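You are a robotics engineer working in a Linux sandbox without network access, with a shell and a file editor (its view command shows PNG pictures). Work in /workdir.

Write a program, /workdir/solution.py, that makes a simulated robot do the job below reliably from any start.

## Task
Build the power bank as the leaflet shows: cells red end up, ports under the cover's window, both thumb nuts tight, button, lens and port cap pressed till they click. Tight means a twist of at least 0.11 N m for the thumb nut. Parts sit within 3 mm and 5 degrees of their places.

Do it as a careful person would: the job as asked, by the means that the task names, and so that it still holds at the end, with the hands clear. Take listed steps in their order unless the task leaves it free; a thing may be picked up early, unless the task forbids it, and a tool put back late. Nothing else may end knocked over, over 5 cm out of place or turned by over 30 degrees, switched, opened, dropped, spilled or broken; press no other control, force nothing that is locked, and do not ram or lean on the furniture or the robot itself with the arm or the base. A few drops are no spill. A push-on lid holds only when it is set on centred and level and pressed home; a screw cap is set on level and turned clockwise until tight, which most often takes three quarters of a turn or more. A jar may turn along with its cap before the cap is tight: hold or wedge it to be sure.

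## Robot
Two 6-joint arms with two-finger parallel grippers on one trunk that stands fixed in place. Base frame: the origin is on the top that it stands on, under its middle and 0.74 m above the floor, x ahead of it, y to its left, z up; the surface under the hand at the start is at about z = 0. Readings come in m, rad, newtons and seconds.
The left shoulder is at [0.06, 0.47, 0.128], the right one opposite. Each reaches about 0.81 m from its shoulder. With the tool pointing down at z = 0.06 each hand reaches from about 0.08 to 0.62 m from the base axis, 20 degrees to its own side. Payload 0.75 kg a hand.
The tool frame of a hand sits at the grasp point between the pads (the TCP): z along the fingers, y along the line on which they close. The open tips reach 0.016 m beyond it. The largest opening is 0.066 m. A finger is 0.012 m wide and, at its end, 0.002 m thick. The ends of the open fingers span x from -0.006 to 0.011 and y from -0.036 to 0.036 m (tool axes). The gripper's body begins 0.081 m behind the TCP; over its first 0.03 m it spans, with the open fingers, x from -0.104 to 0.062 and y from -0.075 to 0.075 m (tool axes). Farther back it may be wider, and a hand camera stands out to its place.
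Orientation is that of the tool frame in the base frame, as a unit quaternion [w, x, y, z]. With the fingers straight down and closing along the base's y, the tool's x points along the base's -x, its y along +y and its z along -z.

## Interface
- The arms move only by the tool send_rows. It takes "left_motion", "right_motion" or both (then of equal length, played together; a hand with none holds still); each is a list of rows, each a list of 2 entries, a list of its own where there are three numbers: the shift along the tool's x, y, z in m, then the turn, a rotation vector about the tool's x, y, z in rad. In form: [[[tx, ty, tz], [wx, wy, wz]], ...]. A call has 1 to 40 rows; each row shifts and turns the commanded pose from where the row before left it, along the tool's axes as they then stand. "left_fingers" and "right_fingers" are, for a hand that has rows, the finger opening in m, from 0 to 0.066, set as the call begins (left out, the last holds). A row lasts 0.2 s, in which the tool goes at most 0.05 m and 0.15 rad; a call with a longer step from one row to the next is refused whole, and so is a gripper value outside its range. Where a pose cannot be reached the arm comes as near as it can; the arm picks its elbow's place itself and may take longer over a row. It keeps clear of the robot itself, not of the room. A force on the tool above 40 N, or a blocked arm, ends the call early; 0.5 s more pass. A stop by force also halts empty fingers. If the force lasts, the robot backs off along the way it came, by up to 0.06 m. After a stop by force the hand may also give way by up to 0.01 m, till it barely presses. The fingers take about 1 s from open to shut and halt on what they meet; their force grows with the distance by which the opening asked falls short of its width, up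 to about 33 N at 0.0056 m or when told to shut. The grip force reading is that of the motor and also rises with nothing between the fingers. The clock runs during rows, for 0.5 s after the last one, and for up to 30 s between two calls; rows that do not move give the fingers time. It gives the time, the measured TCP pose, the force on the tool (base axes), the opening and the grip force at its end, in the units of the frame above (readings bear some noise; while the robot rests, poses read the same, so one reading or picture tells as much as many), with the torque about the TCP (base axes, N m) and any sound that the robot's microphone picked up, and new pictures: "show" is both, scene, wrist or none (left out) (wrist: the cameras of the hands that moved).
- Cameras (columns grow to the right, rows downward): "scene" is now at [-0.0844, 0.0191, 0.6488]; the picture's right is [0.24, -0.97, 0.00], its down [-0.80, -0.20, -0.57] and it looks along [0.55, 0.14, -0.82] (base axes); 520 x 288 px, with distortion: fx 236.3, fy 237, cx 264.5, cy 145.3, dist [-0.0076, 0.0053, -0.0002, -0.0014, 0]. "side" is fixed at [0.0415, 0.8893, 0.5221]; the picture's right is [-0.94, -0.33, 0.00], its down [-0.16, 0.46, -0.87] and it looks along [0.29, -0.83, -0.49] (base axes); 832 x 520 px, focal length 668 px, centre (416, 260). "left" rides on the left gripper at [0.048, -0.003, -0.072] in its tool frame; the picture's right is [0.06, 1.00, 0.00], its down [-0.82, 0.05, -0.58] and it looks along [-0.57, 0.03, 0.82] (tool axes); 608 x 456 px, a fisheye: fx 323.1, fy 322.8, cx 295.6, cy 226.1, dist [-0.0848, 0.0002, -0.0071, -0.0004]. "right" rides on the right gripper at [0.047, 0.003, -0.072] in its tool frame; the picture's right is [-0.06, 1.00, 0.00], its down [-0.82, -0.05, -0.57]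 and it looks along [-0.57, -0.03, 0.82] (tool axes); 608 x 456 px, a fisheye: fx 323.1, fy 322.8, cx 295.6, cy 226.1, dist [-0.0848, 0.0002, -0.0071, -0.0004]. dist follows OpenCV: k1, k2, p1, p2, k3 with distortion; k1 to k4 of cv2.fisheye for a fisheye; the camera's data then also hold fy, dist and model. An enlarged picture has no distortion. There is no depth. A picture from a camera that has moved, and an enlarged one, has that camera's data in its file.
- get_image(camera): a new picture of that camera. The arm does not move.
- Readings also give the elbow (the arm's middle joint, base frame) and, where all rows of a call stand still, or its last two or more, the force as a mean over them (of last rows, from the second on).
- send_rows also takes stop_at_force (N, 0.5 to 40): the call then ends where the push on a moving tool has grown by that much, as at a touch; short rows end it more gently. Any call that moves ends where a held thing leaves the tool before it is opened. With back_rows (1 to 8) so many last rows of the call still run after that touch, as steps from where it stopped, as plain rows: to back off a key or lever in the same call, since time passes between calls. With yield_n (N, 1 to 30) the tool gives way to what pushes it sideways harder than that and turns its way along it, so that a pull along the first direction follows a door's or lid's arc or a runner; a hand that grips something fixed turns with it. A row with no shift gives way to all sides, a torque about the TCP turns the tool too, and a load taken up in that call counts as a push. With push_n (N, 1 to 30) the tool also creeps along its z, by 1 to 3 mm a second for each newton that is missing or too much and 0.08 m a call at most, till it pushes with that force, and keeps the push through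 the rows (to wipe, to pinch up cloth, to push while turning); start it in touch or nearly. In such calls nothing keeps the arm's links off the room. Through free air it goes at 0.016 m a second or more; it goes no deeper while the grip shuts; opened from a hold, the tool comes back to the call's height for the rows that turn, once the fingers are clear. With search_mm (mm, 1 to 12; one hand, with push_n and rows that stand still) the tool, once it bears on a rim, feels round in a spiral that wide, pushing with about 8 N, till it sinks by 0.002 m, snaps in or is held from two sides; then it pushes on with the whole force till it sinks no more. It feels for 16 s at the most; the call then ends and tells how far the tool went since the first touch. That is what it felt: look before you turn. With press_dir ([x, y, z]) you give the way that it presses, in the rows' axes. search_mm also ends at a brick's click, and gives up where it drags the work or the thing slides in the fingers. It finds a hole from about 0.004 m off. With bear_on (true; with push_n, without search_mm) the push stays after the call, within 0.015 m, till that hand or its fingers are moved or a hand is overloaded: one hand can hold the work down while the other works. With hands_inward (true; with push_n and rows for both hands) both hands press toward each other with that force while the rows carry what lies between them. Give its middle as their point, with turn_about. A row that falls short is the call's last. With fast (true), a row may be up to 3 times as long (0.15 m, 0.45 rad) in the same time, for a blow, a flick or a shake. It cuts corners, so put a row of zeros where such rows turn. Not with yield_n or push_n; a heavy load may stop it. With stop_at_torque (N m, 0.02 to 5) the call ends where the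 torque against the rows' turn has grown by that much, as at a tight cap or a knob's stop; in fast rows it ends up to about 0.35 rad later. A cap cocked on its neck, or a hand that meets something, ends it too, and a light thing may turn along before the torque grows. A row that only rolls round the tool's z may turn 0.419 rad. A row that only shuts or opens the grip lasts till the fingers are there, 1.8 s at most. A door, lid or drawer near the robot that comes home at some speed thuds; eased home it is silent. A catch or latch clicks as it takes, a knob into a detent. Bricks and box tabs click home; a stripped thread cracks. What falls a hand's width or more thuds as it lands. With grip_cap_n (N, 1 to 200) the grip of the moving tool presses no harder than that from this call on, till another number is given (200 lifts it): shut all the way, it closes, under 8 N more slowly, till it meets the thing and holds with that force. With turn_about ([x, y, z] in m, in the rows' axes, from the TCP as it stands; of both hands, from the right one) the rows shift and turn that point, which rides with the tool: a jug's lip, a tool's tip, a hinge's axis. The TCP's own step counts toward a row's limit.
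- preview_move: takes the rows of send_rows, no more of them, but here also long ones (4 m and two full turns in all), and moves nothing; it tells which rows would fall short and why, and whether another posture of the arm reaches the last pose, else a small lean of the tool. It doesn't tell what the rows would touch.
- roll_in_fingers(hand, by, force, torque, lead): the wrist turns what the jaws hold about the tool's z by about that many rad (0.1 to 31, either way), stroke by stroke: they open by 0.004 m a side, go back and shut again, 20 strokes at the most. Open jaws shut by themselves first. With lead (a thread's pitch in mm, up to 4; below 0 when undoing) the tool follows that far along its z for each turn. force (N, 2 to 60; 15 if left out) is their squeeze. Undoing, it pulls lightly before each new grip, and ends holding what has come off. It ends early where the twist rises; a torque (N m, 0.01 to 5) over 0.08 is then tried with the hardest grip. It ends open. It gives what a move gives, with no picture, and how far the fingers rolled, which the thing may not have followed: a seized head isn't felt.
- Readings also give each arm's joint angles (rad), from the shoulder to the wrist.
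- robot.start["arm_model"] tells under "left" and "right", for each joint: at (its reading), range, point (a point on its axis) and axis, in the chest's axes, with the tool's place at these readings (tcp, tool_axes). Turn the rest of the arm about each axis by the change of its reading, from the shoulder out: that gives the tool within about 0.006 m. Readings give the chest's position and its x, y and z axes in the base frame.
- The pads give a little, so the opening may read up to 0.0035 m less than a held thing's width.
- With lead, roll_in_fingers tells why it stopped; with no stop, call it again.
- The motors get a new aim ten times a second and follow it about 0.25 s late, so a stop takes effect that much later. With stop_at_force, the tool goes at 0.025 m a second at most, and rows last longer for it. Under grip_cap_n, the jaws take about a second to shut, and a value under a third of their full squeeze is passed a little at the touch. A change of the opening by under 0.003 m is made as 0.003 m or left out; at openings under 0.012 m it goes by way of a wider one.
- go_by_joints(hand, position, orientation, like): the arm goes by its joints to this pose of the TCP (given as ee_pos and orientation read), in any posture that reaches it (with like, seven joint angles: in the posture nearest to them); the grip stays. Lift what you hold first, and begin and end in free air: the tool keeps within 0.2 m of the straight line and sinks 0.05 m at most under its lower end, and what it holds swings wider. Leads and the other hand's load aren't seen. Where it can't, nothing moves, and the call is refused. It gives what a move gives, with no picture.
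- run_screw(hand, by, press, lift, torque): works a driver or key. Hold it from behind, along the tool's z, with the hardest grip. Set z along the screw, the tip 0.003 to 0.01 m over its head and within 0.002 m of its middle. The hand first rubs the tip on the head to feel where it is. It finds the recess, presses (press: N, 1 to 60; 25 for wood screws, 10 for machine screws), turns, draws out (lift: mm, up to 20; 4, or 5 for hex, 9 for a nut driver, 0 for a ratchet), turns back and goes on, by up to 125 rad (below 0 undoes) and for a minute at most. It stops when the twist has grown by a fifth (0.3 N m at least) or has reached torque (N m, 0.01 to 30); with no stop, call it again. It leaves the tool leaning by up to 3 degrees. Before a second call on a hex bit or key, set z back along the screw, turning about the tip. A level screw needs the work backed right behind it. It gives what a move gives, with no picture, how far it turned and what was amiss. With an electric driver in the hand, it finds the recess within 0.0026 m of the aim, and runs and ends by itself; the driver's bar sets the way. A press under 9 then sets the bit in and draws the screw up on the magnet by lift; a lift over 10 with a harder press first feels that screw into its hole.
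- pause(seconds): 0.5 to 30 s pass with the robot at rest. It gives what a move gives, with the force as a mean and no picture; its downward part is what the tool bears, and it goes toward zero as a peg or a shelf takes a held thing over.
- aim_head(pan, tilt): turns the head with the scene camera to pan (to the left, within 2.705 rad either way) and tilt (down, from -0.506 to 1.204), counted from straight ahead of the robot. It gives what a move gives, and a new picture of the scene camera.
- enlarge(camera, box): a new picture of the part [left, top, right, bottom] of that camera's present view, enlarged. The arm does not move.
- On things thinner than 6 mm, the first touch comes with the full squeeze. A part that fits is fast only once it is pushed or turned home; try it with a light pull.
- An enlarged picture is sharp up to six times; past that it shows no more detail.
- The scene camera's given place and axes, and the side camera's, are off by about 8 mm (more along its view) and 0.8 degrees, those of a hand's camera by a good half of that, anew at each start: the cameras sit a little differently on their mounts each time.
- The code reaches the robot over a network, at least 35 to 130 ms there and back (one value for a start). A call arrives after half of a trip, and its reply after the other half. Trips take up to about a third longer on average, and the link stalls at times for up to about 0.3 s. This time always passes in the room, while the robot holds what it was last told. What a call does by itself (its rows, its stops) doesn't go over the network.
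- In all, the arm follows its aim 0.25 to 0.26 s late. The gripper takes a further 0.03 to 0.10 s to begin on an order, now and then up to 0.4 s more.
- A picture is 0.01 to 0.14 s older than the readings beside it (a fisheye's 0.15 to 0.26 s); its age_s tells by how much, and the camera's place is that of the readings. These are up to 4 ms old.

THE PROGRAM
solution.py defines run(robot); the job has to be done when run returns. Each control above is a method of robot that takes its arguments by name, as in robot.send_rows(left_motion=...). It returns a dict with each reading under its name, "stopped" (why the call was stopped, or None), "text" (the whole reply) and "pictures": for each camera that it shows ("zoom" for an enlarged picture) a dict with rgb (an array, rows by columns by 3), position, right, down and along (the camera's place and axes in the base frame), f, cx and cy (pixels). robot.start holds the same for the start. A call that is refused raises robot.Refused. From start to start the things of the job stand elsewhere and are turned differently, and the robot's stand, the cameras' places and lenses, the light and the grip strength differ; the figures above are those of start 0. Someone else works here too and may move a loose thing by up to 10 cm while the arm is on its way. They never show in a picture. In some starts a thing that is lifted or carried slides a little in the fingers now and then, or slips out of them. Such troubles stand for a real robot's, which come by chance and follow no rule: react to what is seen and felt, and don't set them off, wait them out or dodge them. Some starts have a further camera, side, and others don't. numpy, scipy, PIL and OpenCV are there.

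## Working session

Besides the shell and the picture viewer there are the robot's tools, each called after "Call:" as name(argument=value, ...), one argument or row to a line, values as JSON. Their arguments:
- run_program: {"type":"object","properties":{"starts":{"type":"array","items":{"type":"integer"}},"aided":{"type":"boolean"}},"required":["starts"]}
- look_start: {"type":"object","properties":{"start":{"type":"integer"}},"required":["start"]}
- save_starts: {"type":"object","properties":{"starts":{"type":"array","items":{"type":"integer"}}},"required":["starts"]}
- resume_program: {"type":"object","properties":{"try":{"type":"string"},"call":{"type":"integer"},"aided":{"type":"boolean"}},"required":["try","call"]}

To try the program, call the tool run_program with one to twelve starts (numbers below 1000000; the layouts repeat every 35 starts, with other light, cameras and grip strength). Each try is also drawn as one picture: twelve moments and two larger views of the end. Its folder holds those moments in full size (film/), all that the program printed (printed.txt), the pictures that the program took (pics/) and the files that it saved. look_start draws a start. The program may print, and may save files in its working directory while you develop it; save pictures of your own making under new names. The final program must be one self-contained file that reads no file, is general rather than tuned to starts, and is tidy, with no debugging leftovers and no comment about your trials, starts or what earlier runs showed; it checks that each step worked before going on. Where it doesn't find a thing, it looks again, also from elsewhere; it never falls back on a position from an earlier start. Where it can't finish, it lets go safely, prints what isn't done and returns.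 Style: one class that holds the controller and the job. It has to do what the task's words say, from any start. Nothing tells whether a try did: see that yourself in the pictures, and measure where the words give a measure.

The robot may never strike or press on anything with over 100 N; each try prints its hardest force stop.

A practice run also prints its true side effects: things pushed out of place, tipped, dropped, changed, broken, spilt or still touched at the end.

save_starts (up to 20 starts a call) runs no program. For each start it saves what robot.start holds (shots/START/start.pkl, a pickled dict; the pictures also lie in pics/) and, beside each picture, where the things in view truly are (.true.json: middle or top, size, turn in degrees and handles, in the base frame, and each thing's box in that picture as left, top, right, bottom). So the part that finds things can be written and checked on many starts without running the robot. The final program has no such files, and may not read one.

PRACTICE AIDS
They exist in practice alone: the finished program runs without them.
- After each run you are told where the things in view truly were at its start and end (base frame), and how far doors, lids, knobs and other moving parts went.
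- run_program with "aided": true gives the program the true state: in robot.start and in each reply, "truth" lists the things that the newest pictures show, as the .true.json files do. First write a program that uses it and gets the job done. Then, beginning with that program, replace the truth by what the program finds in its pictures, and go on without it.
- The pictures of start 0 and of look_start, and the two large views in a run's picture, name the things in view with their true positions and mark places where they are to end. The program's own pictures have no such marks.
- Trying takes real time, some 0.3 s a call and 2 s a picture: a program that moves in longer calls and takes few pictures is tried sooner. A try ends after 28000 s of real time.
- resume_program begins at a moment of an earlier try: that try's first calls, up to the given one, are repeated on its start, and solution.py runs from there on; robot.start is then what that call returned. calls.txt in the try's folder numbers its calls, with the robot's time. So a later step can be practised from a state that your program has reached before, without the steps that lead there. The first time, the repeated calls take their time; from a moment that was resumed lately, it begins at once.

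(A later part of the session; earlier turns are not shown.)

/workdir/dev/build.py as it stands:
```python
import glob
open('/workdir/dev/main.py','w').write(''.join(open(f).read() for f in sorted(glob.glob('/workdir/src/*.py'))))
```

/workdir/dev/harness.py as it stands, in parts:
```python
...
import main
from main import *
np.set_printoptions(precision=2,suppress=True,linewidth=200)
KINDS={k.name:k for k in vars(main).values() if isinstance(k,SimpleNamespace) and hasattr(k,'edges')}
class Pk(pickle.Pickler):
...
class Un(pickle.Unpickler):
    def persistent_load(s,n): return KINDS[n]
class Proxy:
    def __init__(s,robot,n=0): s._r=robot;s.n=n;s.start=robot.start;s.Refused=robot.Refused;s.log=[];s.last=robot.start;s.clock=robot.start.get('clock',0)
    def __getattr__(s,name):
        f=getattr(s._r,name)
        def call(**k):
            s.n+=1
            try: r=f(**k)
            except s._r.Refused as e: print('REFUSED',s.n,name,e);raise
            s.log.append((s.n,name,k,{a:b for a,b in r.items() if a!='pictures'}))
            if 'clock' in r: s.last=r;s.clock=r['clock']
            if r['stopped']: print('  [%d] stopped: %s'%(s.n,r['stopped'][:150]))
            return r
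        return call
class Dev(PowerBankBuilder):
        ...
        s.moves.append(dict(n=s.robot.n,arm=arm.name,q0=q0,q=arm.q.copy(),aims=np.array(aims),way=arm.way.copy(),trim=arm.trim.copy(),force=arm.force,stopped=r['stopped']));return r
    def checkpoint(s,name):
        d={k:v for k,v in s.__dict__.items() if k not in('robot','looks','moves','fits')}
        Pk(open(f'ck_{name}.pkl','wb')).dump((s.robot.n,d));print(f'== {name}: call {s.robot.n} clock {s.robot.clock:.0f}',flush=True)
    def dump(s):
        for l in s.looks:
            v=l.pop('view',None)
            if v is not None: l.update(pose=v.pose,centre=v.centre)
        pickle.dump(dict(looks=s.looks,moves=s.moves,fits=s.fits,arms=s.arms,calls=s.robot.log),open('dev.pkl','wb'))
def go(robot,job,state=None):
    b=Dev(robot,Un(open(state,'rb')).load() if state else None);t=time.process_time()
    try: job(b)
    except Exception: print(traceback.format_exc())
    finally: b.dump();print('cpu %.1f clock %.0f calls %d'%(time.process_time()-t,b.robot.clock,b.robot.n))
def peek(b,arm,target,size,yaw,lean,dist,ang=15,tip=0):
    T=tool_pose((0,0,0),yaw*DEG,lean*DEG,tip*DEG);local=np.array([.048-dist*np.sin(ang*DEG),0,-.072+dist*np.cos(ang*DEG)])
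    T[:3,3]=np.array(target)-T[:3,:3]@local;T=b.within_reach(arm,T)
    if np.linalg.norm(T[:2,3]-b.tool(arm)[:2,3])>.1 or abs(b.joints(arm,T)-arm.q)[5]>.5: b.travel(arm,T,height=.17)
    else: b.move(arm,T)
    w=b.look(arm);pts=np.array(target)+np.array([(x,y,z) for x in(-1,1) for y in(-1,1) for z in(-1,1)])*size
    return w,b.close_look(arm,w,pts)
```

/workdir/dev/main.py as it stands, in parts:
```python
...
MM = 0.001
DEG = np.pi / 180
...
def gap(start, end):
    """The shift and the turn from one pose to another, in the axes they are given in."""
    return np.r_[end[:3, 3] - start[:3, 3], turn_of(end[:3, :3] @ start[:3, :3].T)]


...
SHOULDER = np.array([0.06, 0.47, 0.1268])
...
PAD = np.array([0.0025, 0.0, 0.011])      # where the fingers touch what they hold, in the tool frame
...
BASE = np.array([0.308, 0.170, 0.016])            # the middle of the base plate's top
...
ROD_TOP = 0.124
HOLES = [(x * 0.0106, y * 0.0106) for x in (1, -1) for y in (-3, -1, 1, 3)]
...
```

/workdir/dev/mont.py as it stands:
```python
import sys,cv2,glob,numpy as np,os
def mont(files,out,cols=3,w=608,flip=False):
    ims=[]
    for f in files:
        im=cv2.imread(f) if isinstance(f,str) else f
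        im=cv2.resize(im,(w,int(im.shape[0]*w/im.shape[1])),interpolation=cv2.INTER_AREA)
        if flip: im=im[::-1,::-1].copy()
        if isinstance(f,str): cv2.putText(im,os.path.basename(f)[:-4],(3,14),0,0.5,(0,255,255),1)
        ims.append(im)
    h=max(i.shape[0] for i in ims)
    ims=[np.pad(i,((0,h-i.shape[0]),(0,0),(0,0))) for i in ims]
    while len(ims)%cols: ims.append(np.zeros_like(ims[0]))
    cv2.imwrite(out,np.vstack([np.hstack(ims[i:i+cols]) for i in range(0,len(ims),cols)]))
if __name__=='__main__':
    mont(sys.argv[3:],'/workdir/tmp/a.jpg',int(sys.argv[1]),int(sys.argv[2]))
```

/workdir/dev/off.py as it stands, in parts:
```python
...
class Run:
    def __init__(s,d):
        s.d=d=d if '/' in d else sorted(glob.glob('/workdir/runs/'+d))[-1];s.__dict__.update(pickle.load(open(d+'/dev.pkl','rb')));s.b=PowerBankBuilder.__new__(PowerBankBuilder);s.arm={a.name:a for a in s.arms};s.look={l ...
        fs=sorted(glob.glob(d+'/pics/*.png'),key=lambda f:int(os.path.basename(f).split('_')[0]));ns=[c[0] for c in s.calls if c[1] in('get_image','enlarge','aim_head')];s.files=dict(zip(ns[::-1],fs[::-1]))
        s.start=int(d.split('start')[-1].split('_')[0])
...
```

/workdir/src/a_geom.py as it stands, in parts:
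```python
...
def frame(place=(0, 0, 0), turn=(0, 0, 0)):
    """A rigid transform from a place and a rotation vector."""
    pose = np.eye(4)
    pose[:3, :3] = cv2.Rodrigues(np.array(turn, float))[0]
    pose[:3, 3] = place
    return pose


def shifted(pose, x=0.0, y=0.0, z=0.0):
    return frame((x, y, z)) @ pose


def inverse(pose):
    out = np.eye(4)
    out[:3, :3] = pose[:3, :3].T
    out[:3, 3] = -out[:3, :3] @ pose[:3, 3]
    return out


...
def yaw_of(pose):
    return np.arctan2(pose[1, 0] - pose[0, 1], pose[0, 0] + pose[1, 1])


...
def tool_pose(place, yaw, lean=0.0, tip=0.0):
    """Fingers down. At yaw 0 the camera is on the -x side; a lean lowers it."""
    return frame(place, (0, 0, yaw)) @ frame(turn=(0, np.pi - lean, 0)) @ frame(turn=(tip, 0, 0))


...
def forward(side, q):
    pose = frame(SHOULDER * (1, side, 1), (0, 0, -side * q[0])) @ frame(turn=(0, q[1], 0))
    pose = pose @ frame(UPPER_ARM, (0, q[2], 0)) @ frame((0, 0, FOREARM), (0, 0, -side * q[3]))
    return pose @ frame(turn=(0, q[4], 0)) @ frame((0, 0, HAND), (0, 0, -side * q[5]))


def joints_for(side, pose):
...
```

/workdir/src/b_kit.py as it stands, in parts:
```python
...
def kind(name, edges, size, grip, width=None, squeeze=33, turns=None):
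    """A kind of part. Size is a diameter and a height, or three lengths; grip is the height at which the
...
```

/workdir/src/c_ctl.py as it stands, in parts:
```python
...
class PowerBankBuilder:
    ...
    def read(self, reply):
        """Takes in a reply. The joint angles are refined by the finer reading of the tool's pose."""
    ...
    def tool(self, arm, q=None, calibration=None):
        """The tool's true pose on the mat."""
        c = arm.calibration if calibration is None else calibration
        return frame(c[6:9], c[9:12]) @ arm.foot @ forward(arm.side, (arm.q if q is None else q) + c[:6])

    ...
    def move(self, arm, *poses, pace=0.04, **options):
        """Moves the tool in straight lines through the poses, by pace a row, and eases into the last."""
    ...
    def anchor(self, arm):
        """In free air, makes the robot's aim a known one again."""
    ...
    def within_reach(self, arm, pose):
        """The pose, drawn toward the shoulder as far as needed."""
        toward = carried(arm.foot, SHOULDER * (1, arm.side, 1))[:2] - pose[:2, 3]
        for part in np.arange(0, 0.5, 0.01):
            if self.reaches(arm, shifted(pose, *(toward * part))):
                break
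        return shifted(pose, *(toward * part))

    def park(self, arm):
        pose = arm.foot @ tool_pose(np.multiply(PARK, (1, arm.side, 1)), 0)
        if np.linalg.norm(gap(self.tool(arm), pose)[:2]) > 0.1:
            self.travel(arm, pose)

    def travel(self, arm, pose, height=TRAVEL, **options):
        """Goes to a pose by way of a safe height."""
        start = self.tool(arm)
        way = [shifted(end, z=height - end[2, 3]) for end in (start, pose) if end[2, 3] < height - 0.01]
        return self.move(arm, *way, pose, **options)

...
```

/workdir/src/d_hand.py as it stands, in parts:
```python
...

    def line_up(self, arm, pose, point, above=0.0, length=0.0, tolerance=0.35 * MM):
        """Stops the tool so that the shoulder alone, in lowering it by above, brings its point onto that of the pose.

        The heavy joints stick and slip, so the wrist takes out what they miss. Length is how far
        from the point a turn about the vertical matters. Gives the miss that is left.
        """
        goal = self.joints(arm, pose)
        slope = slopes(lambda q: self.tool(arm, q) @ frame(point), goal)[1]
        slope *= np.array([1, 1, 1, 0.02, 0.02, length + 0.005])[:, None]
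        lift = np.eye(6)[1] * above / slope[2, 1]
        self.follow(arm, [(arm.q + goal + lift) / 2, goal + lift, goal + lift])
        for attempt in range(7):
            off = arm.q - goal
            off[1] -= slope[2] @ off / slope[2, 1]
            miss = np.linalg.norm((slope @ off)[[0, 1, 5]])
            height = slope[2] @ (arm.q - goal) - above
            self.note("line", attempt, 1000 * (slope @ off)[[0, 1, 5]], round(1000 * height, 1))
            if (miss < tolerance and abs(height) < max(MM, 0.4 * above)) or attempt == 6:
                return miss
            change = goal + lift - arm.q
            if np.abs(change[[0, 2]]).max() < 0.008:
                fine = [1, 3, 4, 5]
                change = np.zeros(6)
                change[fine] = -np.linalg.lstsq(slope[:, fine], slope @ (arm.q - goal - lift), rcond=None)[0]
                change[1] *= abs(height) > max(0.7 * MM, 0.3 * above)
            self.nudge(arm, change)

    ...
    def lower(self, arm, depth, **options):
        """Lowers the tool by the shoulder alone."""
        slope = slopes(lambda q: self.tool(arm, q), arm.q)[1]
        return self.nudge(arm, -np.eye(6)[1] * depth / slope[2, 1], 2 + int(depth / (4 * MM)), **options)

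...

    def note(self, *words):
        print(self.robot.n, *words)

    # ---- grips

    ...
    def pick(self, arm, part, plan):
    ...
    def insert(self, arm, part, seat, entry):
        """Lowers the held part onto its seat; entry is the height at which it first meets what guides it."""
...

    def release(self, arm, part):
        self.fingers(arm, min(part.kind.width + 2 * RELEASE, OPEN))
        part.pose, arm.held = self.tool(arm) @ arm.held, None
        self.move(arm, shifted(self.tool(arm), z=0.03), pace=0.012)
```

View /workdir/runs/012_start0/film.png

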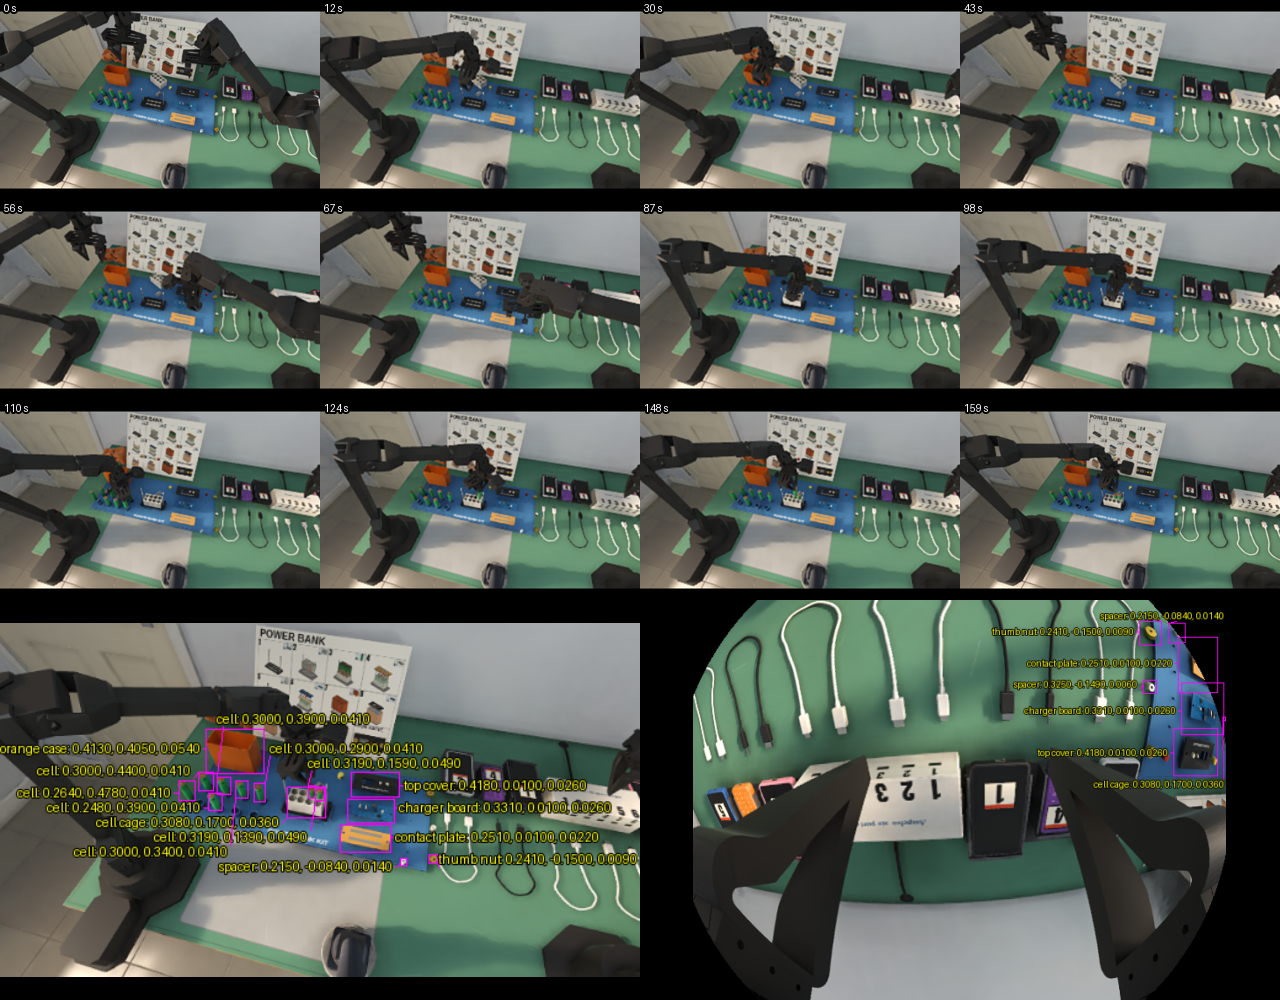

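```bash
cd /workdir; python3 - <<'E'
p='src/d_hand.py';s=open(p).read()
s=s.replace("tolerance=0.35 * MM","tolerance=0.55 * MM")
s=s.replace('''            if np.abs(change[[0, 2]]).max() < 0.008:
                fine = [1, 3, 4, 5]
''','''            if np.abs(change[[0, 2]]).max() < (0.012 if attempt else 0.009):
                fine = [1, 3, 4, 5][:3 + (length > 0)]
''')
s=s.replace("if (miss < tolerance and abs","if (miss < tolerance * (1 + 0.1 * attempt) and abs")
s=s.replace('''    def note(self, *words):
        print(self.robot.n, *words)

''','')
s=s.replace('''    def release(self''','''    def set_down(self, arm, part, seat):
        pose = seat @ inverse(arm.held)
        self.travel(arm, shifted(pose, z=0.02))
        self.line_up(arm, pose, PAD, 0.012, tolerance=2 * MM)
        self.lower(arm, self.tool(arm)[2, 3] - pose[2, 3] + 0.7 * MM)
        self.note("set", 1000 * gap(seat, self.tool(arm) @ arm.held), arm.force)

    def release(self''')
open(p,'w').write(s)
p='dev/harness.py';s=open(p).read()
s=s.replace("    def checkpoint(","    def note(s,*w): print(s.robot.n,*w,file=LOG,flush=True)\n    def checkpoint(")
s=s.replace("class Proxy:","LOG=open('log.txt','w') if 'runs' in os.getcwd() or not os.getcwd().startswith('/workdir') else sys.stdout\nclass Proxy:")
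s=s.replace("if r['stopped']: print('  [%d] stopped: %s'%(s.n,r['stopped'][:150]))","if r['stopped']: print('  [%d] stopped: %s'%(s.n,r['stopped'][:150]),file=LOG)\n            odd={a:b for a,b in r.items() if 'sound' in a or 'heard' in a}\n            if odd or name in('roll_in_fingers',) or 'push_n' in k: print(s.n,'TEXT',odd,' | '.join(l for l in r['text'].split('\\n') if not l.startswith(('left_','right_','chest','head pan'))),file=LOG)")
s+='''
def P(kind,x,y,z,yaw=0): return SimpleNamespace(kind=kind,pose=frame((x,y,z),(0,0,yaw*DEG)))
'''
open(p,'w').write(s)
E
python3 dev/build.py
cat > solution.py <<'E'
import sys; sys.path.insert(0,'/workdir/dev')
from harness import *
def job(b):
    L,R=b.left,b.right
    def do(part,seat,entry,leans=(0,-8,8,-16,16),drop=0):
        plan=b.plan(L,part,shifted(seat,z=drop),leans);b.note('PLAN',part.kind.name,plan.rating,plan.lean,yaw_of(plan.start)/DEG,yaw_of(plan.seat)/DEG)
        b.pick(L,part,plan);b.insert(L,part,plan.seat,entry);b.release(L,part);part.pose=shifted(plan.seat,z=-drop)
    for k in range(8): do(b.parts[1+k],frame(BASE+(*HOLES[k],0)),.056,drop=.012)
    b.checkpoint('cells')
    do(b.parts[9],frame(BASE+(0,0,.065)),ROD_TOP)
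    b.checkpoint('plate')
    peek(b,L,(.251,.01,.015),(.03,.06,.005),-70,0,.2)
    peek(b,L,(.251,.01,.015),(.03,.06,.005),-20,20,.2)
def run(robot): go(robot,job,'/workdir/runs/012_start0/ck_cage.pkl')
E
```

```text
(no output)
```

Call:
resume_program(
  try="012_start0",
  call=81,
)

```text
start 0: the program ran to its end; ended at 343 s after 207 calls; force stops 0; side effects: none; picture: runs/013_start0/film.png
truly, at the start (base frame, m): cell cage middle [0.456, 0.183, 0.028], turned -122.0 degrees; cell middle [0.264, 0.478, 0.041], turned 172.0 degrees; cell middle [0.248, 0.39, 0.041], turned -90.0 degrees; cell middle [0.248, 0.34, 0.041], turned -90.0 degrees; cell middle [0.248, 0.29, 0.041], turned -90.0 degrees; cell middle [0.3, 0.44, 0.041], turned -90.0 degrees; cell middle [0.3, 0.39, 0.041], turned -90.0 degrees; cell middle [0.3, 0.34, 0.041], turned -90.0 degrees; cell middle [0.3, 0.29, 0.041], turned -90.0 degrees; contact plate middle [0.251, 0.01, 0.022], turned -90.0 degrees; spacer middle [0.325, -0.149, 0.006], turned -97.0 degrees; spacer middle [0.215, -0.084, 0.014], turned 175.0 degrees; charger board middle [0.331, 0.01, 0.026], turned -90.0 degrees; orange case middle [0.413, 0.405, 0.054], turned -90.0 degrees; top cover middle [0.418, 0.01, 0.026], turned -90.0 degrees; thumb nut middle [0.241, -0.15, 0.009], turned -64.0 degrees
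truly, at the end (base frame, m): cell cage middle [0.308, 0.17, 0.036], turned -90.0 degrees; cell middle [0.297, 0.203, 0.049], turned 51.0 degrees; cell middle [0.318, 0.181, 0.049], turned -145.0 degrees; cell middle [0.318, 0.16, 0.049], turned -140.0 degrees; cell middle [0.318, 0.138, 0.049], turned -169.0 degrees; cell middle [0.297, 0.181, 0.049], turned -124.0 degrees; cell middle [0.3, 0.39, 0.041], turned -91.0 degrees; cell middle [0.298, 0.138, 0.049], turned -103.0 degrees; cell middle [0.319, 0.202, 0.048], turned -127.0 degrees; contact plate middle [0.309, 0.171, 0.083], turned -90.0 degrees; spacer middle [0.325, -0.149, 0.006], turned -97.0 degrees; spacer middle [0.215, -0.084, 0.014], turned 175.0 degrees; charger board middle [0.331, 0.01, 0.026], turned -90.0 degrees; orange case middle [0.413, 0.405, 0.054], turned -90.0 degrees; top cover middle [0.418, 0.01, 0.026], turned -90.0 degrees; thumb nut middle [0.241, -0.15, 0.009], turned -64.0 degrees
== cells: call 250 clock 300
== plate: call 280 clock 335
cpu 3.2 clock 343 calls 288
```

```bash
cd /workdir; grep -v nudge runs/013_start0/log.txt | cut -c1-150 | awk '/line/{l=$0;next}{if(l)print l;l="";print}'; head -5 runs/013_start0/calls.txt; tail -3 runs/013_start0/calls.txt | cut -c1-200
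```

```text
81 PLAN cell 0.0063423618407898695 0 45.0 -30.00000000000003
85 measure cell [ 0.76  0.01  0.27 -0.02 -4.93  0.  ] 0.78 0.44
87 line 0 [0.34 0.57 0.02] -0.7
88 at grip [ 0.27  0.48  0.35 -3.57 -2.15 -5.27]
89 shut 0.0167 33.3 [ 0.24  0.34  0.37 -2.15 -1.97 -4.25]
94 measure cell [-1.   -0.17 -0.8  -3.95 16.85  0.03] 0.81 0.68
100 line 5 [0.67 0.38 0.01] -0.1
101 in [ 0.18  0.97 -5.85 12.48  7.66  2.08] [-5.7  8.7 -1.7]
102 down [ 0.71  0.49  0.39  3.6  -1.1   0.11] [ 1.8 -2.1  5.8] 0.0167
104 PLAN cell 0.006389073163062765 0 45.0 0.0
108 measure cell [ 0.27 -0.07  0.25  0.6  -3.49  0.  ] 0.83 0.43
110 line 0 [-0.76 -0.28 -0.02] -1.1
111 at grip [-0.48 -2.05  0.19  1.81 -4.47  3.06]
112 shut 0.0167 32.8 [-0.44 -2.    0.65  2.17 -2.33  2.94]
117 measure cell [  1.32  -0.05  -0.74  -2.58 -22.49   0.  ] 0.89 0.59
120 line 2 [ 0.51  0.3  -0.  ] 1.2
121 in [-0.35  0.79 -5.48 14.18  5.34 -0.26] [-4.6  4.8  0.2]
122 down [ 0.36  0.15  2.13  3.27 -0.26 -0.47] [ 0.4 -2.   5.4] 0.0167
124 PLAN cell 0.006397111533866752 0 59.99999999999999 0.0
128 measure cell [ 0.25 -0.02  0.34  0.64 -0.84  0.  ] 0.75 0.42
132 line 2 [ 0.25 -1.15  0.01] 0.1
133 at grip [ -1.7   -2.46   0.42   5.19 -13.81  -1.79]
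134 shut 0.0171 32.6 [-1.56 -2.19  1.42  4.03 -8.15 -1.46]
139 measure cell [  0.93   0.14  -0.35  -5.76 -17.85  -0.  ] 0.86 0.65
142 line 2 [-0.02  0.52  0.02] 0.3
143 in [ 0.02  1.36 -5.18 17.38  5.84  3.92] [-4.9  4.4  0.5]
144 down [ 0.   -0.58 -0.07  1.14 -0.97  0.94] [ 1.1 -0.9  5.7] 0.0167
146 PLAN cell 0.005654219461896337 -16 29.999999999999996 0.0
150 measure cell [ 0.26 -0.4   0.37 -0.05 -0.09 -0.  ] 0.89 0.68
152 line 0 [0.47 0.05 0.02] -1.7
153 at grip [-0.16  0.25 -0.58 -2.62 -4.25 -4.4 ]
154 shut 0.0167 33.1 [-0.32  0.26 -0.09 -1.87 -2.52 -6.24]
159 measure cell [-0.57  0.38 -0.91  2.61 12.37 -0.01] 0.83 0.59
162 line 2 [ 0.13 -0.29  0.03] -0.7
163 in [-0.78  1.14 -5.82 11.9   8.21  5.31] [-7.4  7.7 -2. ]
164 down [-0.38  1.12 -0.61  3.7   1.44 -0.62] [ 1.3 -2.3  4.9] 0.0167
166 PLAN cell 0.00369484703462234 16 75.0 59.99999999999999
170 measure cell [ 0.11  0.69  0.51  1.36 -0.01 -0.  ] 0.75 0.5
172 line 0 [-0.47  0.5  -0.01] 0.3
173 at grip [  0.11   0.4   -1.78   0.38 -11.18   0.87]
174 shut 0.0167 32.6 [ 0.32  0.44 -1.38 -0.15 -9.41  0.2 ]
179 measure cell [ -0.2   -2.09  -0.64 -42.2    8.62  -0.03] 0.9 0.64
186 line 6 [0.96 0.84 0.01] -0.7
187 in [ 0.04  1.81 -4.66 11.94  4.43  3.94] [-3.6  4.8  1. ]
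188 down [ 0.58  1.45 -0.22  6.02 -4.6   3.87] [ 3.5 -1.3  6.3] 0.0167
190 PLAN cell 0.0026992144361816447 16 75.0 45.0
194 measure cell [ 0.17  0.27  0.55  0.63 -1.81  0.  ] 0.77 0.46
197 line 1 [ 0.55 -0.01  0.02] 1.0
198 at grip [-0.5  -1.94  0.46 -0.62 -4.73 -5.7 ]
199 shut 0.0167 32.8 [-0.32 -1.58  0.88 -3.26 -3.15 -6.33]
  [200] stopped: stopped in row 4 (left hand): the held thing left the tool; the commanded pose is now the measured one
204 measure cell [-1.18  0.6   0.   -1.86  4.53  0.01] 0.05 0.09
206 line 1 [0.53 0.13 0.06] -0.1
207 in [ 0.76  2.43 -9.19 15.62  9.38 12.74] [-5.5  8.4 -2.4]
208 down [ 1.69  1.71 -2.33  8.13 -0.34  3.25] [ 1.2 -1.2  6.2] 0.0
210 PLAN cell 0.0015965628817303716 0 75.0 45.0
214 measure cell [-0.05 -0.17  0.34  1.17 -0.3   0.  ] 0.7 0.37
216 line 0 [ 0.51 -0.27  0.03] -0.6
217 at grip [-0.87 -0.72  0.33 10.26  3.27 -4.65]
218 shut 0.0167 32.8 [-0.78 -0.66  1.23 10.61  6.47 -4.72]
223 measure cell [ 0.46  0.04 -0.55 -0.11 -4.77 -0.01] 0.8 0.5
227 line 3 [0.41 0.39 0.  ] -0.7
228 in [ 0.1   1.58 -5.59 15.8   6.75 -0.09] [-5.1  4.2  0.8]
229 down [ 0.38  0.35 -0.47  7.84  4.55 -0.38] [ 1.3 -1.2  5.1] 0.0167
231 PLAN cell 0.0015205361135812185 -8 90.0 -30.00000000000003
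235 measure cell [-0.22 -0.22  0.56  2.64  1.23  0.  ] 0.99 0.51
237 line 0 [ 0.2   0.35 -0.01] -1.5
238 at grip [-0.02  0.11  0.21  5.86 -3.61  0.64]
239 shut 0.0167 33.2 [-0.02  0.11  0.5   5.91 -2.29  0.65]
244 measure cell [-0.49  0.2  -0.77 -3.17  8.87  0.01] 0.92 0.72
246 line 1 [-0.38 -0.09  0.04] 0.4
247 in [-0.26  1.41 -5.9  11.45 10.64  9.05] [-4.9  6.2 -1. ]
248 down [ 0.57  1.39 -0.59  4.89  4.19  6.12] [ 1.7 -1.   6.3] 0.0167
250 PLAN plate 0.003770569953992247 0 0.0 0.0
254 measure plate [ 0.37  0.14 -0.63 -0.82  0.2   0.06] 0.98 0.96
262 line 6 [ 1.75 -0.35  0.01] 1.9
263 at grip [ 0.43  3.82 -0.58 16.1  -8.61 -2.81]
264 shut 0.0429 32.8 [ 0.88  4.52  0.25 13.71 -5.06 -1.04]
269 measure plate [ 0.03  0.47 -4.96 11.98 14.3  -3.57] 0.95 0.97
276 line 6 [0.82 0.53 0.31] 0.6
277 in [ 1.12  0.59 -4.91  6.1   8.31  3.21] [-5.7  6.1  1.5]
278 down [0.59 0.96 0.17 6.57 1.89 1.76] [ 2.4 -1.4  5.3] 0.0429
1 0.1 s get_image
2 0.1 s get_image
3 3.7 s send_rows
4 5.3 s send_rows
5 6.4 s pause
286 342.8 s pause
287 342.9 s get_image
288 343.0 s enlarge
```

```bash
cd /workdir; python3 - <<'E'
p='dev/off.py';s=open(p).read()
s=s.replace("from main import *","from main import *\nfrom harness import Un,KINDS").replace("pickle.load(open(d+'/dev.pkl','rb'))","Un(open(d+'/dev.pkl','rb')).load()")
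open(p,'w').write(s)
p='dev/harness.py';s=open(p).read()
s=s.replace("pickle.dump(dict(looks=s.looks,moves=s.moves,fits=s.fits,arms=s.arms,calls=s.robot.log),open('dev.pkl','wb'))","Pk(open('dev.pkl','wb')).dump(dict(looks=s.looks,moves=s.moves,fits=s.fits,arms=s.arms,calls=s.robot.log,parts=getattr(s,'parts',[])))")
s=s.replace("LOG=open('log.txt','w') if 'runs' in os.getcwd() or not os.getcwd().startswith('/workdir') else sys.stdout","LOG=sys.stdout if os.getcwd() in('/workdir','/workdir/dev') else open('log.txt','w')")
open(p,'w').write(s)
E
cd dev; python3 - <<'E'
from off import *
r=Run('013_start0')
for m in r.moves:
    if 100<m['n']<135 or 196<m['n']<212 or 250<m['n']<265: print(m['n'],len(m['aims']),'dq',(m['q']-m['q0'])*1000,'aim-q0',np.clip((m['aims'][-1]-m['q0'])*1000,-99,99).round(0),'aim-q',((m['aims'][-1]-m['q'])*1000).round(1))
print(r.arms[0].trim*1000)
for c in r.calls:
    if c[0] in (200,): print(c[3]['text'])
E
```

```text
101 4 dq [ 0.31 26.07 -0.73 -0.38 -0.13 -0.27] aim-q0 [-1. 31.  1.  2. -1. -1.] aim-q [-0.9  5.   1.8  2.9 -1.1 -1.1]
102 4 dq [  0.78  14.21  55.47  -1.8  -82.06   0.09] aim-q0 [  0.  20.  68.   4. -91.  -2.] aim-q [-0.5  6.  12.2  5.8 -8.6 -2.5]
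103 1 dq [-0.39  0.51  4.23  2.74 -3.36  0.45] aim-q0 [-1.  6. 12.  6. -9. -2.] aim-q [-0.1  5.5  8.   3.  -5.2 -2.9]
104 3 dq [  2.42 -31.79 -63.99  -2.36  94.65   3.26] aim-q0 [ -1. -64. -67.   3.  93.  -2.] aim-q [ -3.2 -32.3  -3.1   5.1  -1.8  -5.5]
105 17 dq [-323.17 -576.9   718.87   20.6  -125.41  981.64] aim-q0 [-99. -99.  99.  19. -99.  99.] aim-q [ 1.4 11.9  9.4 -1.8 -6.1  2.2]
109 2 dq [  8.78  25.59  35.99 -12.12 -62.58  10.11] aim-q0 [ 11.  39.  46. -13. -70.   7.] aim-q [ 1.9 13.3  9.7 -1.3 -7.5 -3. ]
110 3 dq [  2.03 -39.73  40.56   0.35 -75.57  -5.94] aim-q0 [  2. -54.  48.  -1. -81. -10.] aim-q [ -0.2 -14.5   7.3  -1.6  -5.3  -4.4]
111 6 dq [ 4.24 73.61  0.79  2.66 -4.31  2.9 ] aim-q0 [ 0. 86.  2.  2. -2. -1.] aim-q [-4.1 11.9  0.8 -1.1  1.9 -4.3]
112 1 dq [-0.22  2.34 -0.32 -0.04  0.16 -0.07] aim-q0 [-4. 12.  1. -1.  2. -4.] aim-q [-3.9  9.6  1.1 -1.   1.8 -4.2]
113 4 dq [  1.3  -41.22 -51.6    1.22  96.59   2.97] aim-q0 [ -0. -59. -59.   1.  99.  -1.] aim-q [ -1.5 -17.9  -7.3   0.3   4.6  -4.4]
114 14 dq [ 264.62  508.21 -719.67    3.04  207.15 -526.81] aim-q0 [ 99.  99. -99.   7.  99. -99.] aim-q [ 3.5  9.   9.4  4.1 -5.8 -0. ]
118 3 dq [ -4.61  16.75  13.04  15.2  -19.41  -7.27] aim-q0 [ -9.  20.  24.  20. -26. -11.] aim-q [-4.2  2.8 10.5  4.9 -6.4 -3.4]
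119 2 dq [ 0.04 -7.58  0.91 -4.9   3.38  1.83] aim-q0 [  0. -39.   2.  -4.   3.  -1.] aim-q [  0.3 -31.1   0.7   0.9  -0.3  -2.5]
120 2 dq [ 0.21 -0.47  0.01 -0.43 -3.7   1.88] aim-q0 [  0. -14.   2.   7.  -9.  -1.] aim-q [  0.1 -13.2   1.6   7.2  -5.5  -2.5]
121 4 dq [ 0.5  29.47 -0.78  0.58  0.63  0.4 ] aim-q0 [ 0. 34.  2.  2. -2. -1.] aim-q [-0.2  4.9  2.4  1.1 -2.6 -1. ]
122 4 dq [ -2.01  14.51  50.41   3.33 -76.79  -4.63] aim-q0 [ -5.  21.  67.  10. -92.  -9.] aim-q [ -2.7   7.   16.6   7.1 -15.6  -4.8]
123 1 dq [-1.07  1.28  3.17  1.24 -5.56 -2.55] aim-q0 [ -3.   7.  17.   7. -16.  -5.] aim-q [ -1.7   5.7  13.4   5.9 -10.1  -2.2]
124 3 dq [  0.25 -32.07 -67.02   0.41  97.4    1.2 ] aim-q0 [ -2. -65. -67.   4.  94.   4.] aim-q [ -2.6 -33.1   0.3   3.6  -3.9   2.9]
125 15 dq [-474.66 -639.41  761.43  -15.19 -137.74  582.51] aim-q0 [-99. -99.  99. -20. -99.  99.] aim-q [-0.4 12.4  7.4 -5.1 -4.6  4. ]
129 2 dq [  1.06  27.96  34.96  -0.06 -64.99   4.38] aim-q0 [  5.  40.  45.  -7. -70.   5.] aim-q [ 4.1 12.4  9.5 -6.9 -5.4  0.8]
130 3 dq [  3.82 -56.06  44.15  -1.22 -75.48   0.37] aim-q0 [  4. -63.  50.  -7. -81.  -6.] aim-q [ 0.4 -6.6  5.7 -5.6 -5.4 -5.9]
131 2 dq [ 1.6  -1.    0.37 -2.22 -7.28  2.86] aim-q0 [  1.   1.   2.  -8. -10.  -0.] aim-q [-1.1  2.1  1.5 -6.  -2.6 -3.2]
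132 2 dq [-0.04 -0.23  0.62 -0.12 -1.74 -0.01] aim-q0 [ 1.  1.  2. -8.  3. -0.] aim-q [ 0.6  1.2  1.3 -7.7  4.3 -0.4]
133 6 dq [ 2.28 89.82  0.25  7.22 -4.99 -1.33] aim-q0 [ 1. 99.  2.  1. -3. -0.] aim-q [-1.7  9.5  1.6 -6.1  2.4  0.9]
134 1 dq [ 0.39  5.76 -0.79 -2.16  0.49  1.13] aim-q0 [-2.  9.  2. -6.  2.  1.] aim-q [-2.1  3.7  2.4 -4.   1.9 -0.2]
197 2 dq [ 0.34 -1.01  0.24 -8.61 -5.19  5.71] aim-q0 [ -0.  -0.   0. -11.  -8.  -3.] aim-q [-0.7  1.  -0.1 -2.6 -3.2 -8.7]
198 6 dq [ 6.84 76.89 -0.85  2.04 -0.41  7.74] aim-q0 [-0. 89.  0.  1. -2. -3.] aim-q [ -7.2  12.3   1.   -1.   -2.  -10.7]
199 1 dq [ 0.76  1.83  0.02 -4.07  0.02  4.42] aim-q0 [ -7.  12.   1.  -1.  -2. -11.] aim-q [ -8.   10.4   1.    3.1  -2.1 -15.1]
200 4 dq [  7.18 -55.91 -51.6    7.05 104.69   2.77] aim-q0 [ -1. -67. -62.  11.  99. -13.] aim-q [ -7.9 -11.  -10.    3.6   4.4 -16.1]
201 13 dq [ 589.74  417.58 -531.07  -31.52  127.48   68.27] aim-q0 [ 99.  99. -99. -27.  99.  69.] aim-q [ -1.2   3.7   8.2   4.8 -11.2   0.6]
205 3 dq [ -4.66   5.2   32.83  -0.07 -52.94   9.16] aim-q0 [ -7.   9.  35.  10. -56.   5.] aim-q [-2.6  3.5  2.   9.8 -2.6 -4.6]
206 2 dq [-0.93 -9.32 -0.1   2.32 -1.49  5.2 ] aim-q0 [ -1. -40.  -0.  10.  -7.  -3.] aim-q [ -0.  -31.1  -0.2   7.9  -5.6  -8.4]
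207 4 dq [-1.11 36.47 -0.34 -5.14  0.19  1.8 ] aim-q0 [-1. 35. -0.  2. -2. -3.] aim-q [ 0.2 -1.2  0.1  7.1 -2.6 -5. ]
208 4 dq [  0.33  25.18  48.81  -5.96 -86.05  -1.49] aim-q0 [  4.  28.  56.   3. -93. -13.] aim-q [  3.9   2.8   6.7   8.9  -7.  -11.7]
209 1 dq [-0.36  3.51  0.71  0.77 -1.86 -7.69] aim-q0 [  4.   3.   7.   9.  -7. -12.] aim-q [ 4.3 -0.7  6.   8.1 -5.1 -4. ]
210 3 dq [ -0.1  -40.45 -51.9    3.53  97.52  -9.71] aim-q0 [  1. -73. -64.  12.  99. -17.] aim-q [  1.2 -32.5 -11.7   8.9   3.6  -6.9]
211 13 dq [-822.19 -291.29  310.51   69.19  241.26 -333.43] aim-q0 [-99. -99.  99.  65.  99. -99.] aim-q [ 6.6 10.1  9.  -4.2 -4.8  3.6]
251 13 dq [ 249.99  479.78 -529.93  143.47   -6.62  731.51] aim-q0 [ 99.  99. -99.  99. -17.  99.] aim-q [  6.4   2.9   4.6   7.6 -10.6  -1.6]
255 2 dq [  0.16  24.09  13.86   0.05 -40.57  -5.97] aim-q0 [  7.  19.  32.   8. -58. -11.] aim-q [  6.5  -5.4  18.2   8.3 -17.8  -4.7]
256 3 dq [  0.08 -21.67  28.11  -1.   -50.34  -0.96] aim-q0 [  7. -72.  45.   8. -66.   2.] aim-q [  6.5 -49.9  16.5   9.4 -16.    3.5]
257 2 dq [ 0.09 -0.36  1.99  1.82  3.48 -0.17] aim-q0 [  0. -24.   2.  17.   3.  -4.] aim-q [  0.2 -24.1   0.3  14.8  -0.6  -3.7]
258 2 dq [-1.66  0.11 -0.27  4.02 -6.71 -3.03] aim-q0 [  0. -24.   2.  15. -15.  -4.] aim-q [  1.9 -24.5   2.6  10.6  -8.6  -0.8]
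259 2 dq [-1.42  0.36 -0.91  2.37  4.28 -2.06] aim-q0 [  0. -24.   2.  15.   4.  -4.] aim-q [  1.7 -24.8   3.2  12.4  -0.3  -1.8]
260 2 dq [ 0.02 -0.6   0.74  0.06  5.92  1.85] aim-q0 [  0. -24.   2.  16.   1.  -4.] aim-q [  0.3 -23.8   1.5  16.   -5.1  -5.7]
261 2 dq [-2.48 -0.57 -0.37  5.31 -3.34 -4.74] aim-q0 [  0. -24.   2.  16. -18.  -4.] aim-q [  2.8 -23.8   2.7  10.6 -14.9   0.9]
262 2 dq [-1.93 -0.3   0.52  6.42 -7.67 -2.29] aim-q0 [  0. -24.   2.  17. -14.  -4.] aim-q [  2.2 -24.1   1.8  10.5  -6.7  -1.6]
263 7 dq [-4.33 39.08 -0.36  0.89  0.58 -4.66] aim-q0 [ 0. 41.  2.  3. -6. -4.] aim-q [ 4.6  1.6  2.6  1.9 -6.6  0.8]
264 1 dq [-0.19  2.18 -0.97 -3.88  1.08 -0.57] aim-q0 [ 5.  2.  3.  2. -7.  1.] aim-q [ 4.8 -0.6  3.6  5.7 -7.6  1.4]
[[ 2.01 -6.24  2.24  3.65 -5.48 -2.06]
 [ 0.45  0.13 -0.86  1.37  0.6   0.09]]
clock: 239.5
left_ee_pos: [0.2974, 0.387, 0.1025]
left_orientation: [0.132, 0.1, 0.986, -0.03]
left_ft_force: [0.1, -1.3, 0.9]
left_ft_torque: [0.14, 0.11, -0.02]
left_grip_width: 0.0
left_grasp_force: 25.5
left_joint angles: [0.34, -0.435, 0.0, 2.454, -0.005, 0.852, 0.141]
left_elbow: [-0.0081, 0.494, 0.425]
right_ee_pos: [0.3295, -0.4203, 0.2397]
right_orientation: [-0.034, 0.027, 0.998, 0.038]
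right_ft_force: [-0.4, 0.4, -0.5]
right_ft_torque: [0.02, 0.01, 0.0]
right_grip_width: 0.0661
right_grasp_force: 0.0
right_joint angles: [0.12, -0.246, 0.0, 1.799, 0.086, 1.644, 0.18]
right_elbow: [0.045, -0.4721, 0.434]
left joints allow a turn about the tool's z of: [3.142, -2.793]
chest position: [0.0002, -0.0, 0.1282]
chest axes: [[1.0, 0.0, 0.0], [0.0, 1.0, 0.0], [0.0, 0.0, 1.0]]
head pan, tilt: [0.248, 0.962]
stopped in row 4 (left hand): the held thing left the tool; the commanded pose is now the measured one
```

```bash
cd /workdir/dev; cat > t14.py <<'E'
from off import *
from scipy.optimize import least_squares
def data(runs,arm,nmax=999):
    M=[]
    for n in runs: M+=[m for m in Run(n).moves if m['arm']==arm and not m['stopped'] and m['n']<nmax]
    return M
def study(M,side):
    rows=[]
    for m in M:
        a=m['aims'];q=m['q'];prev=a[-3] if len(a)>3 else m['q0']+(a[-1]-q)
        d=a[-1]-prev;ok=(abs(d)>.008)&(abs(q-m['q0'])>.01)&(np.sign(d)==m['way'])
        rows.append((a[-1],q,m['way'],ok))
    def res(p,useE):
        out=[]
        for a,q,w,ok in rows:
            t=joints_for(side,frame((.3,.2*side,.2))@frame(p[:3]*useE,p[3:6]*useE)@frame((-.3,-.2*side,-.2))@forward(side,a));r=np.linalg.norm((forward(side,q)[:3,3]-SHOULDER*(1,side,1))[:2])
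            lag=w*p[6:12]*[1,r,1,1,1,1]+p[12:18]*(1-useE*np.array([1,0,0,1,0,1]))+[0,p[18]*(r-.25),0,0,0,0]
            out.append((t-q-lag)*ok)
        return np.array(out)*1000
    n=np.sum([r[3] for r in rows],0)
    for useE in(0,1):
        s=least_squares(lambda p:np.r_[res(p,useE).ravel(),p*10],np.zeros(19),loss='soft_l1',f_scale=2);R=res(s.x,useE)
        print('E' if useE else '-',s.x[:6]*1000,'w',s.x[6:12]*1000,'b',s.x[12:]*1000,'\n   rms',np.sqrt((R**2).sum(0)/n),n)
study(data(['012_start0','013_start0'],'left',199),1)
study(data(['009_start24'],'left'),1)
study(data(['009_start0','010_start0'],'left'),1)
study(data(['009_start0','010_start0'],'right'),-1)
E
python3 t14.py
```

```text
- [0. 0. 0. 0. 0. 0.] w [ 3.62 49.18  7.7   4.02  4.42  3.3 ] b [ -2.69  -1.93   1.91   3.35  -1.95  -2.89 -64.92] 
   rms [3.24 3.54 4.44 3.36 3.8  4.48] [12 91 78 22 78 31]
E [ 0.22 -1.11  2.96 -4.73 -8.19  0.51] w [ 3.32 49.3   7.94  4.1   4.43  3.83] b [  0.    -5.56  -3.47  -0.    -1.94   0.   -62.93] 
   rms [2.5  3.51 3.92 2.78 3.4  4.01] [12 91 78 22 78 31]
- [0. 0. 0. 0. 0. 0.] w [ 4.22 54.18  7.54  4.28  3.81  4.58] b [ -3.27  -5.94  -0.2    8.17   0.18  -5.32 -73.44] 
   rms [2.78 4.36 3.13 5.92 4.36 3.35] [13 13 14 13 12 14]
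E [  1.16  -0.49   4.58   1.04 -12.53   1.74] w [ 4.35 51.7   8.7   4.49  4.84  4.08] b [ -0.   -12.62 -11.65   0.     6.65   0.   -36.84] 
   rms [1.72 3.63 2.51 3.4  3.45 2.16] [13 13 14 13 12 14]
- [0. 0. 0. 0. 0. 0.] w [ 0.75 50.3   6.78  4.45  5.98  3.75] b [ -0.05   6.74   4.52   3.5   -3.78  -1.5  -94.06] 
   rms [ 4.13 13.86 39.78  9.63 57.06 12.24] [23 37 39 28 36 33]
E [ -0.17   0.3    5.98  -6.91 -11.24  -0.1 ] w [ 2.98 48.23 11.19  5.2   6.81  4.32] b [  0.    -6.33  -5.72   0.     3.28   0.   -72.26] 
   rms [ 1.75 14.26 37.65 10.55 56.25 12.75] [23 37 39 28 36 33]
- [0. 0. 0. 0. 0. 0.] w [-0.09 46.43 15.15  1.62  9.19  1.44] b [ -0.58   2.42 -13.04   1.77   6.46   0.37  -1.14] 
   rms [6.33 3.23 5.06 7.18 5.86 6.93] [ 8 17 18 15 16 15]
E [ -1.66  -1.93   7.41  17.   -13.02  -0.96] w [ 2.55 46.3  13.4   4.81  8.48  4.26] b [ -0.   -15.4   -6.85  -0.     3.63   0.   -30.99] 
   rms [2.01 3.43 2.75 4.13 4.22 5.67] [ 8 17 18 15 16 15]
```

```bash
cd /workdir; cat > solution.py <<'E'
import sys; sys.path.insert(0,'/workdir/dev')
from harness import *
def job(b):
    L,R=b.left,b.right
    r=b.robot.preview_move(left_motion=[[[0,0,0],[0,0,0]]]);b.note({k:v for k,v in r.items()})
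    r=b.robot.preview_move(left_motion=[[[0,0,0],[0,0,0]],[[-1,0,0],[0,0,0]]]);b.note({k:v for k,v in r.items()})
    b.note(b.robot.start['arm_model']['left'])
    b.note(b.robot.start['text'][-600:])
    for a in b.arms:
        q=a.q.copy();t=b.robot.clock;b.anchor(a);b.note('anchor',(a.q-q)*1000,b.robot.clock-t,b.robot.last['text'][-300:])
    b.park(R)
    rng=np.random.default_rng(0)
    for k in range(40):
        T=b.within_reach(L,tool_pose((rng.uniform(.22,.4),rng.uniform(0,.48),rng.uniform(.17,.25)),rng.uniform(-2,1),rng.uniform(-.3,.3),rng.uniform(-.2,.2)))
        b.move(L,T)
def run(robot): go(robot,job)
E
```

```text
(no output)
```

Call:
run_program(
  starts=[0,1],
)

```text
start 0: the program ran to its end; ended at 124 s after 47 calls; force stops 0; side effects: none; picture: runs/014_start0/film.png
truly, at the start (base frame, m): cell cage middle [0.456, 0.183, 0.028], turned -122.0 degrees; cell middle [0.264, 0.478, 0.041], turned 172.0 degrees; cell middle [0.248, 0.39, 0.041], turned -90.0 degrees; cell middle [0.248, 0.34, 0.041], turned -90.0 degrees; cell middle [0.248, 0.29, 0.041], turned -90.0 degrees; cell middle [0.3, 0.44, 0.041], turned -90.0 degrees; cell middle [0.3, 0.39, 0.041], turned -90.0 degrees; cell middle [0.3, 0.34, 0.041], turned -90.0 degrees; cell middle [0.3, 0.29, 0.041], turned -90.0 degrees; contact plate middle [0.251, 0.01, 0.022], turned -90.0 degrees; spacer middle [0.325, -0.149, 0.006], turned -97.0 degrees; spacer middle [0.215, -0.084, 0.014], turned 175.0 degrees; charger board middle [0.331, 0.01, 0.026], turned -90.0 degrees; orange case middle [0.413, 0.405, 0.054], turned -90.0 degrees; top cover middle [0.418, 0.01, 0.026], turned -90.0 degrees; thumb nut middle [0.241, -0.15, 0.009], turned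 -64.0 degrees
truly, at the end (base frame, m): cell cage middle [0.456, 0.183, 0.028], turned -122.0 degrees; cell middle [0.264, 0.478, 0.041], turned 172.0 degrees; cell middle [0.248, 0.39, 0.041], turned -90.0 degrees; cell middle [0.248, 0.34, 0.041], turned -90.0 degrees; cell middle [0.248, 0.29, 0.041], turned -90.0 degrees; cell middle [0.3, 0.44, 0.041], turned -90.0 degrees; cell middle [0.3, 0.39, 0.041], turned -90.0 degrees; cell middle [0.3, 0.34, 0.041], turned -90.0 degrees; cell middle [0.3, 0.29, 0.041], turned -90.0 degrees; contact plate middle [0.251, 0.01, 0.022], turned -90.0 degrees; spacer middle [0.325, -0.149, 0.006], turned -97.0 degrees; spacer middle [0.215, -0.084, 0.014], turned 175.0 degrees; charger board middle [0.331, 0.01, 0.026], turned -90.0 degrees; orange case middle [0.413, 0.405, 0.054], turned -90.0 degrees; top cover middle [0.418, 0.01, 0.026], turned -90.0 degrees; thumb nut middle [0.241, -0.15, 0.009], turned -64.0 degrees
cpu 0.5 clock 124 calls 47

start 1: the program ran to its end; ended at 122 s after 46 calls; force stops 0; side effects: none; picture: runs/014_start1/film.png
truly, at the start (base frame, m): cell cage middle [0.454, 0.25, 0.028], turned 118.0 degrees; cell middle [0.229, 0.468, 0.041], turned -143.0 degrees; cell middle [0.248, 0.39, 0.041], turned -90.0 degrees; cell middle [0.248, 0.34, 0.041], turned -90.0 degrees; cell middle [0.248, 0.29, 0.041], turned -90.0 degrees; cell middle [0.3, 0.44, 0.041], turned -90.0 degrees; cell middle [0.3, 0.39, 0.041], turned -90.0 degrees; cell middle [0.3, 0.34, 0.041], turned -90.0 degrees; cell middle [0.3, 0.29, 0.041], turned -90.0 degrees; contact plate middle [0.251, 0.01, 0.022], turned -90.0 degrees; spacer middle [0.212, -0.12, 0.014], turned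 58.0 degrees; spacer middle [0.26, -0.106, 0.014], turned -40.0 degrees; charger board middle [0.331, 0.01, 0.026], turned -90.0 degrees; orange case middle [0.413, 0.405, 0.054], turned -90.0 degrees; top cover middle [0.418, 0.01, 0.026], turned -90.0 degrees; thumb nut middle [0.308, -0.15, 0.007], turned -61.0 degrees
truly, at the end (base frame, m): cell cage middle [0.454, 0.25, 0.028], turned 118.0 degrees; cell middle [0.229, 0.468, 0.041], turned -143.0 degrees; cell middle [0.248, 0.39, 0.041], turned -90.0 degrees; cell middle [0.248, 0.34, 0.041], turned -90.0 degrees; cell middle [0.248, 0.29, 0.041], turned -90.0 degrees; cell middle [0.3, 0.44, 0.041], turned -90.0 degrees; cell middle [0.3, 0.39, 0.041], turned -90.0 degrees; cell middle [0.3, 0.34, 0.041], turned -90.0 degrees; cell middle [0.3, 0.29, 0.041], turned -90.0 degrees; contact plate middle [0.251, 0.01, 0.022], turned -90.0 degrees; spacer middle [0.212, -0.12, 0.014], turned 58.0 degrees; spacer middle [0.26, -0.106, 0.014], turned -40.0 degrees; charger board middle [0.331, 0.01, 0.026], turned -90.0 degrees; orange case middle [0.413, 0.405, 0.054], turned -90.0 degrees; top cover middle [0.418, 0.01, 0.026], turned -90.0 degrees; thumb nut middle [0.308, -0.15, 0.007], turned -61.0 degrees
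cpu 0.5 clock 122 calls 46
```

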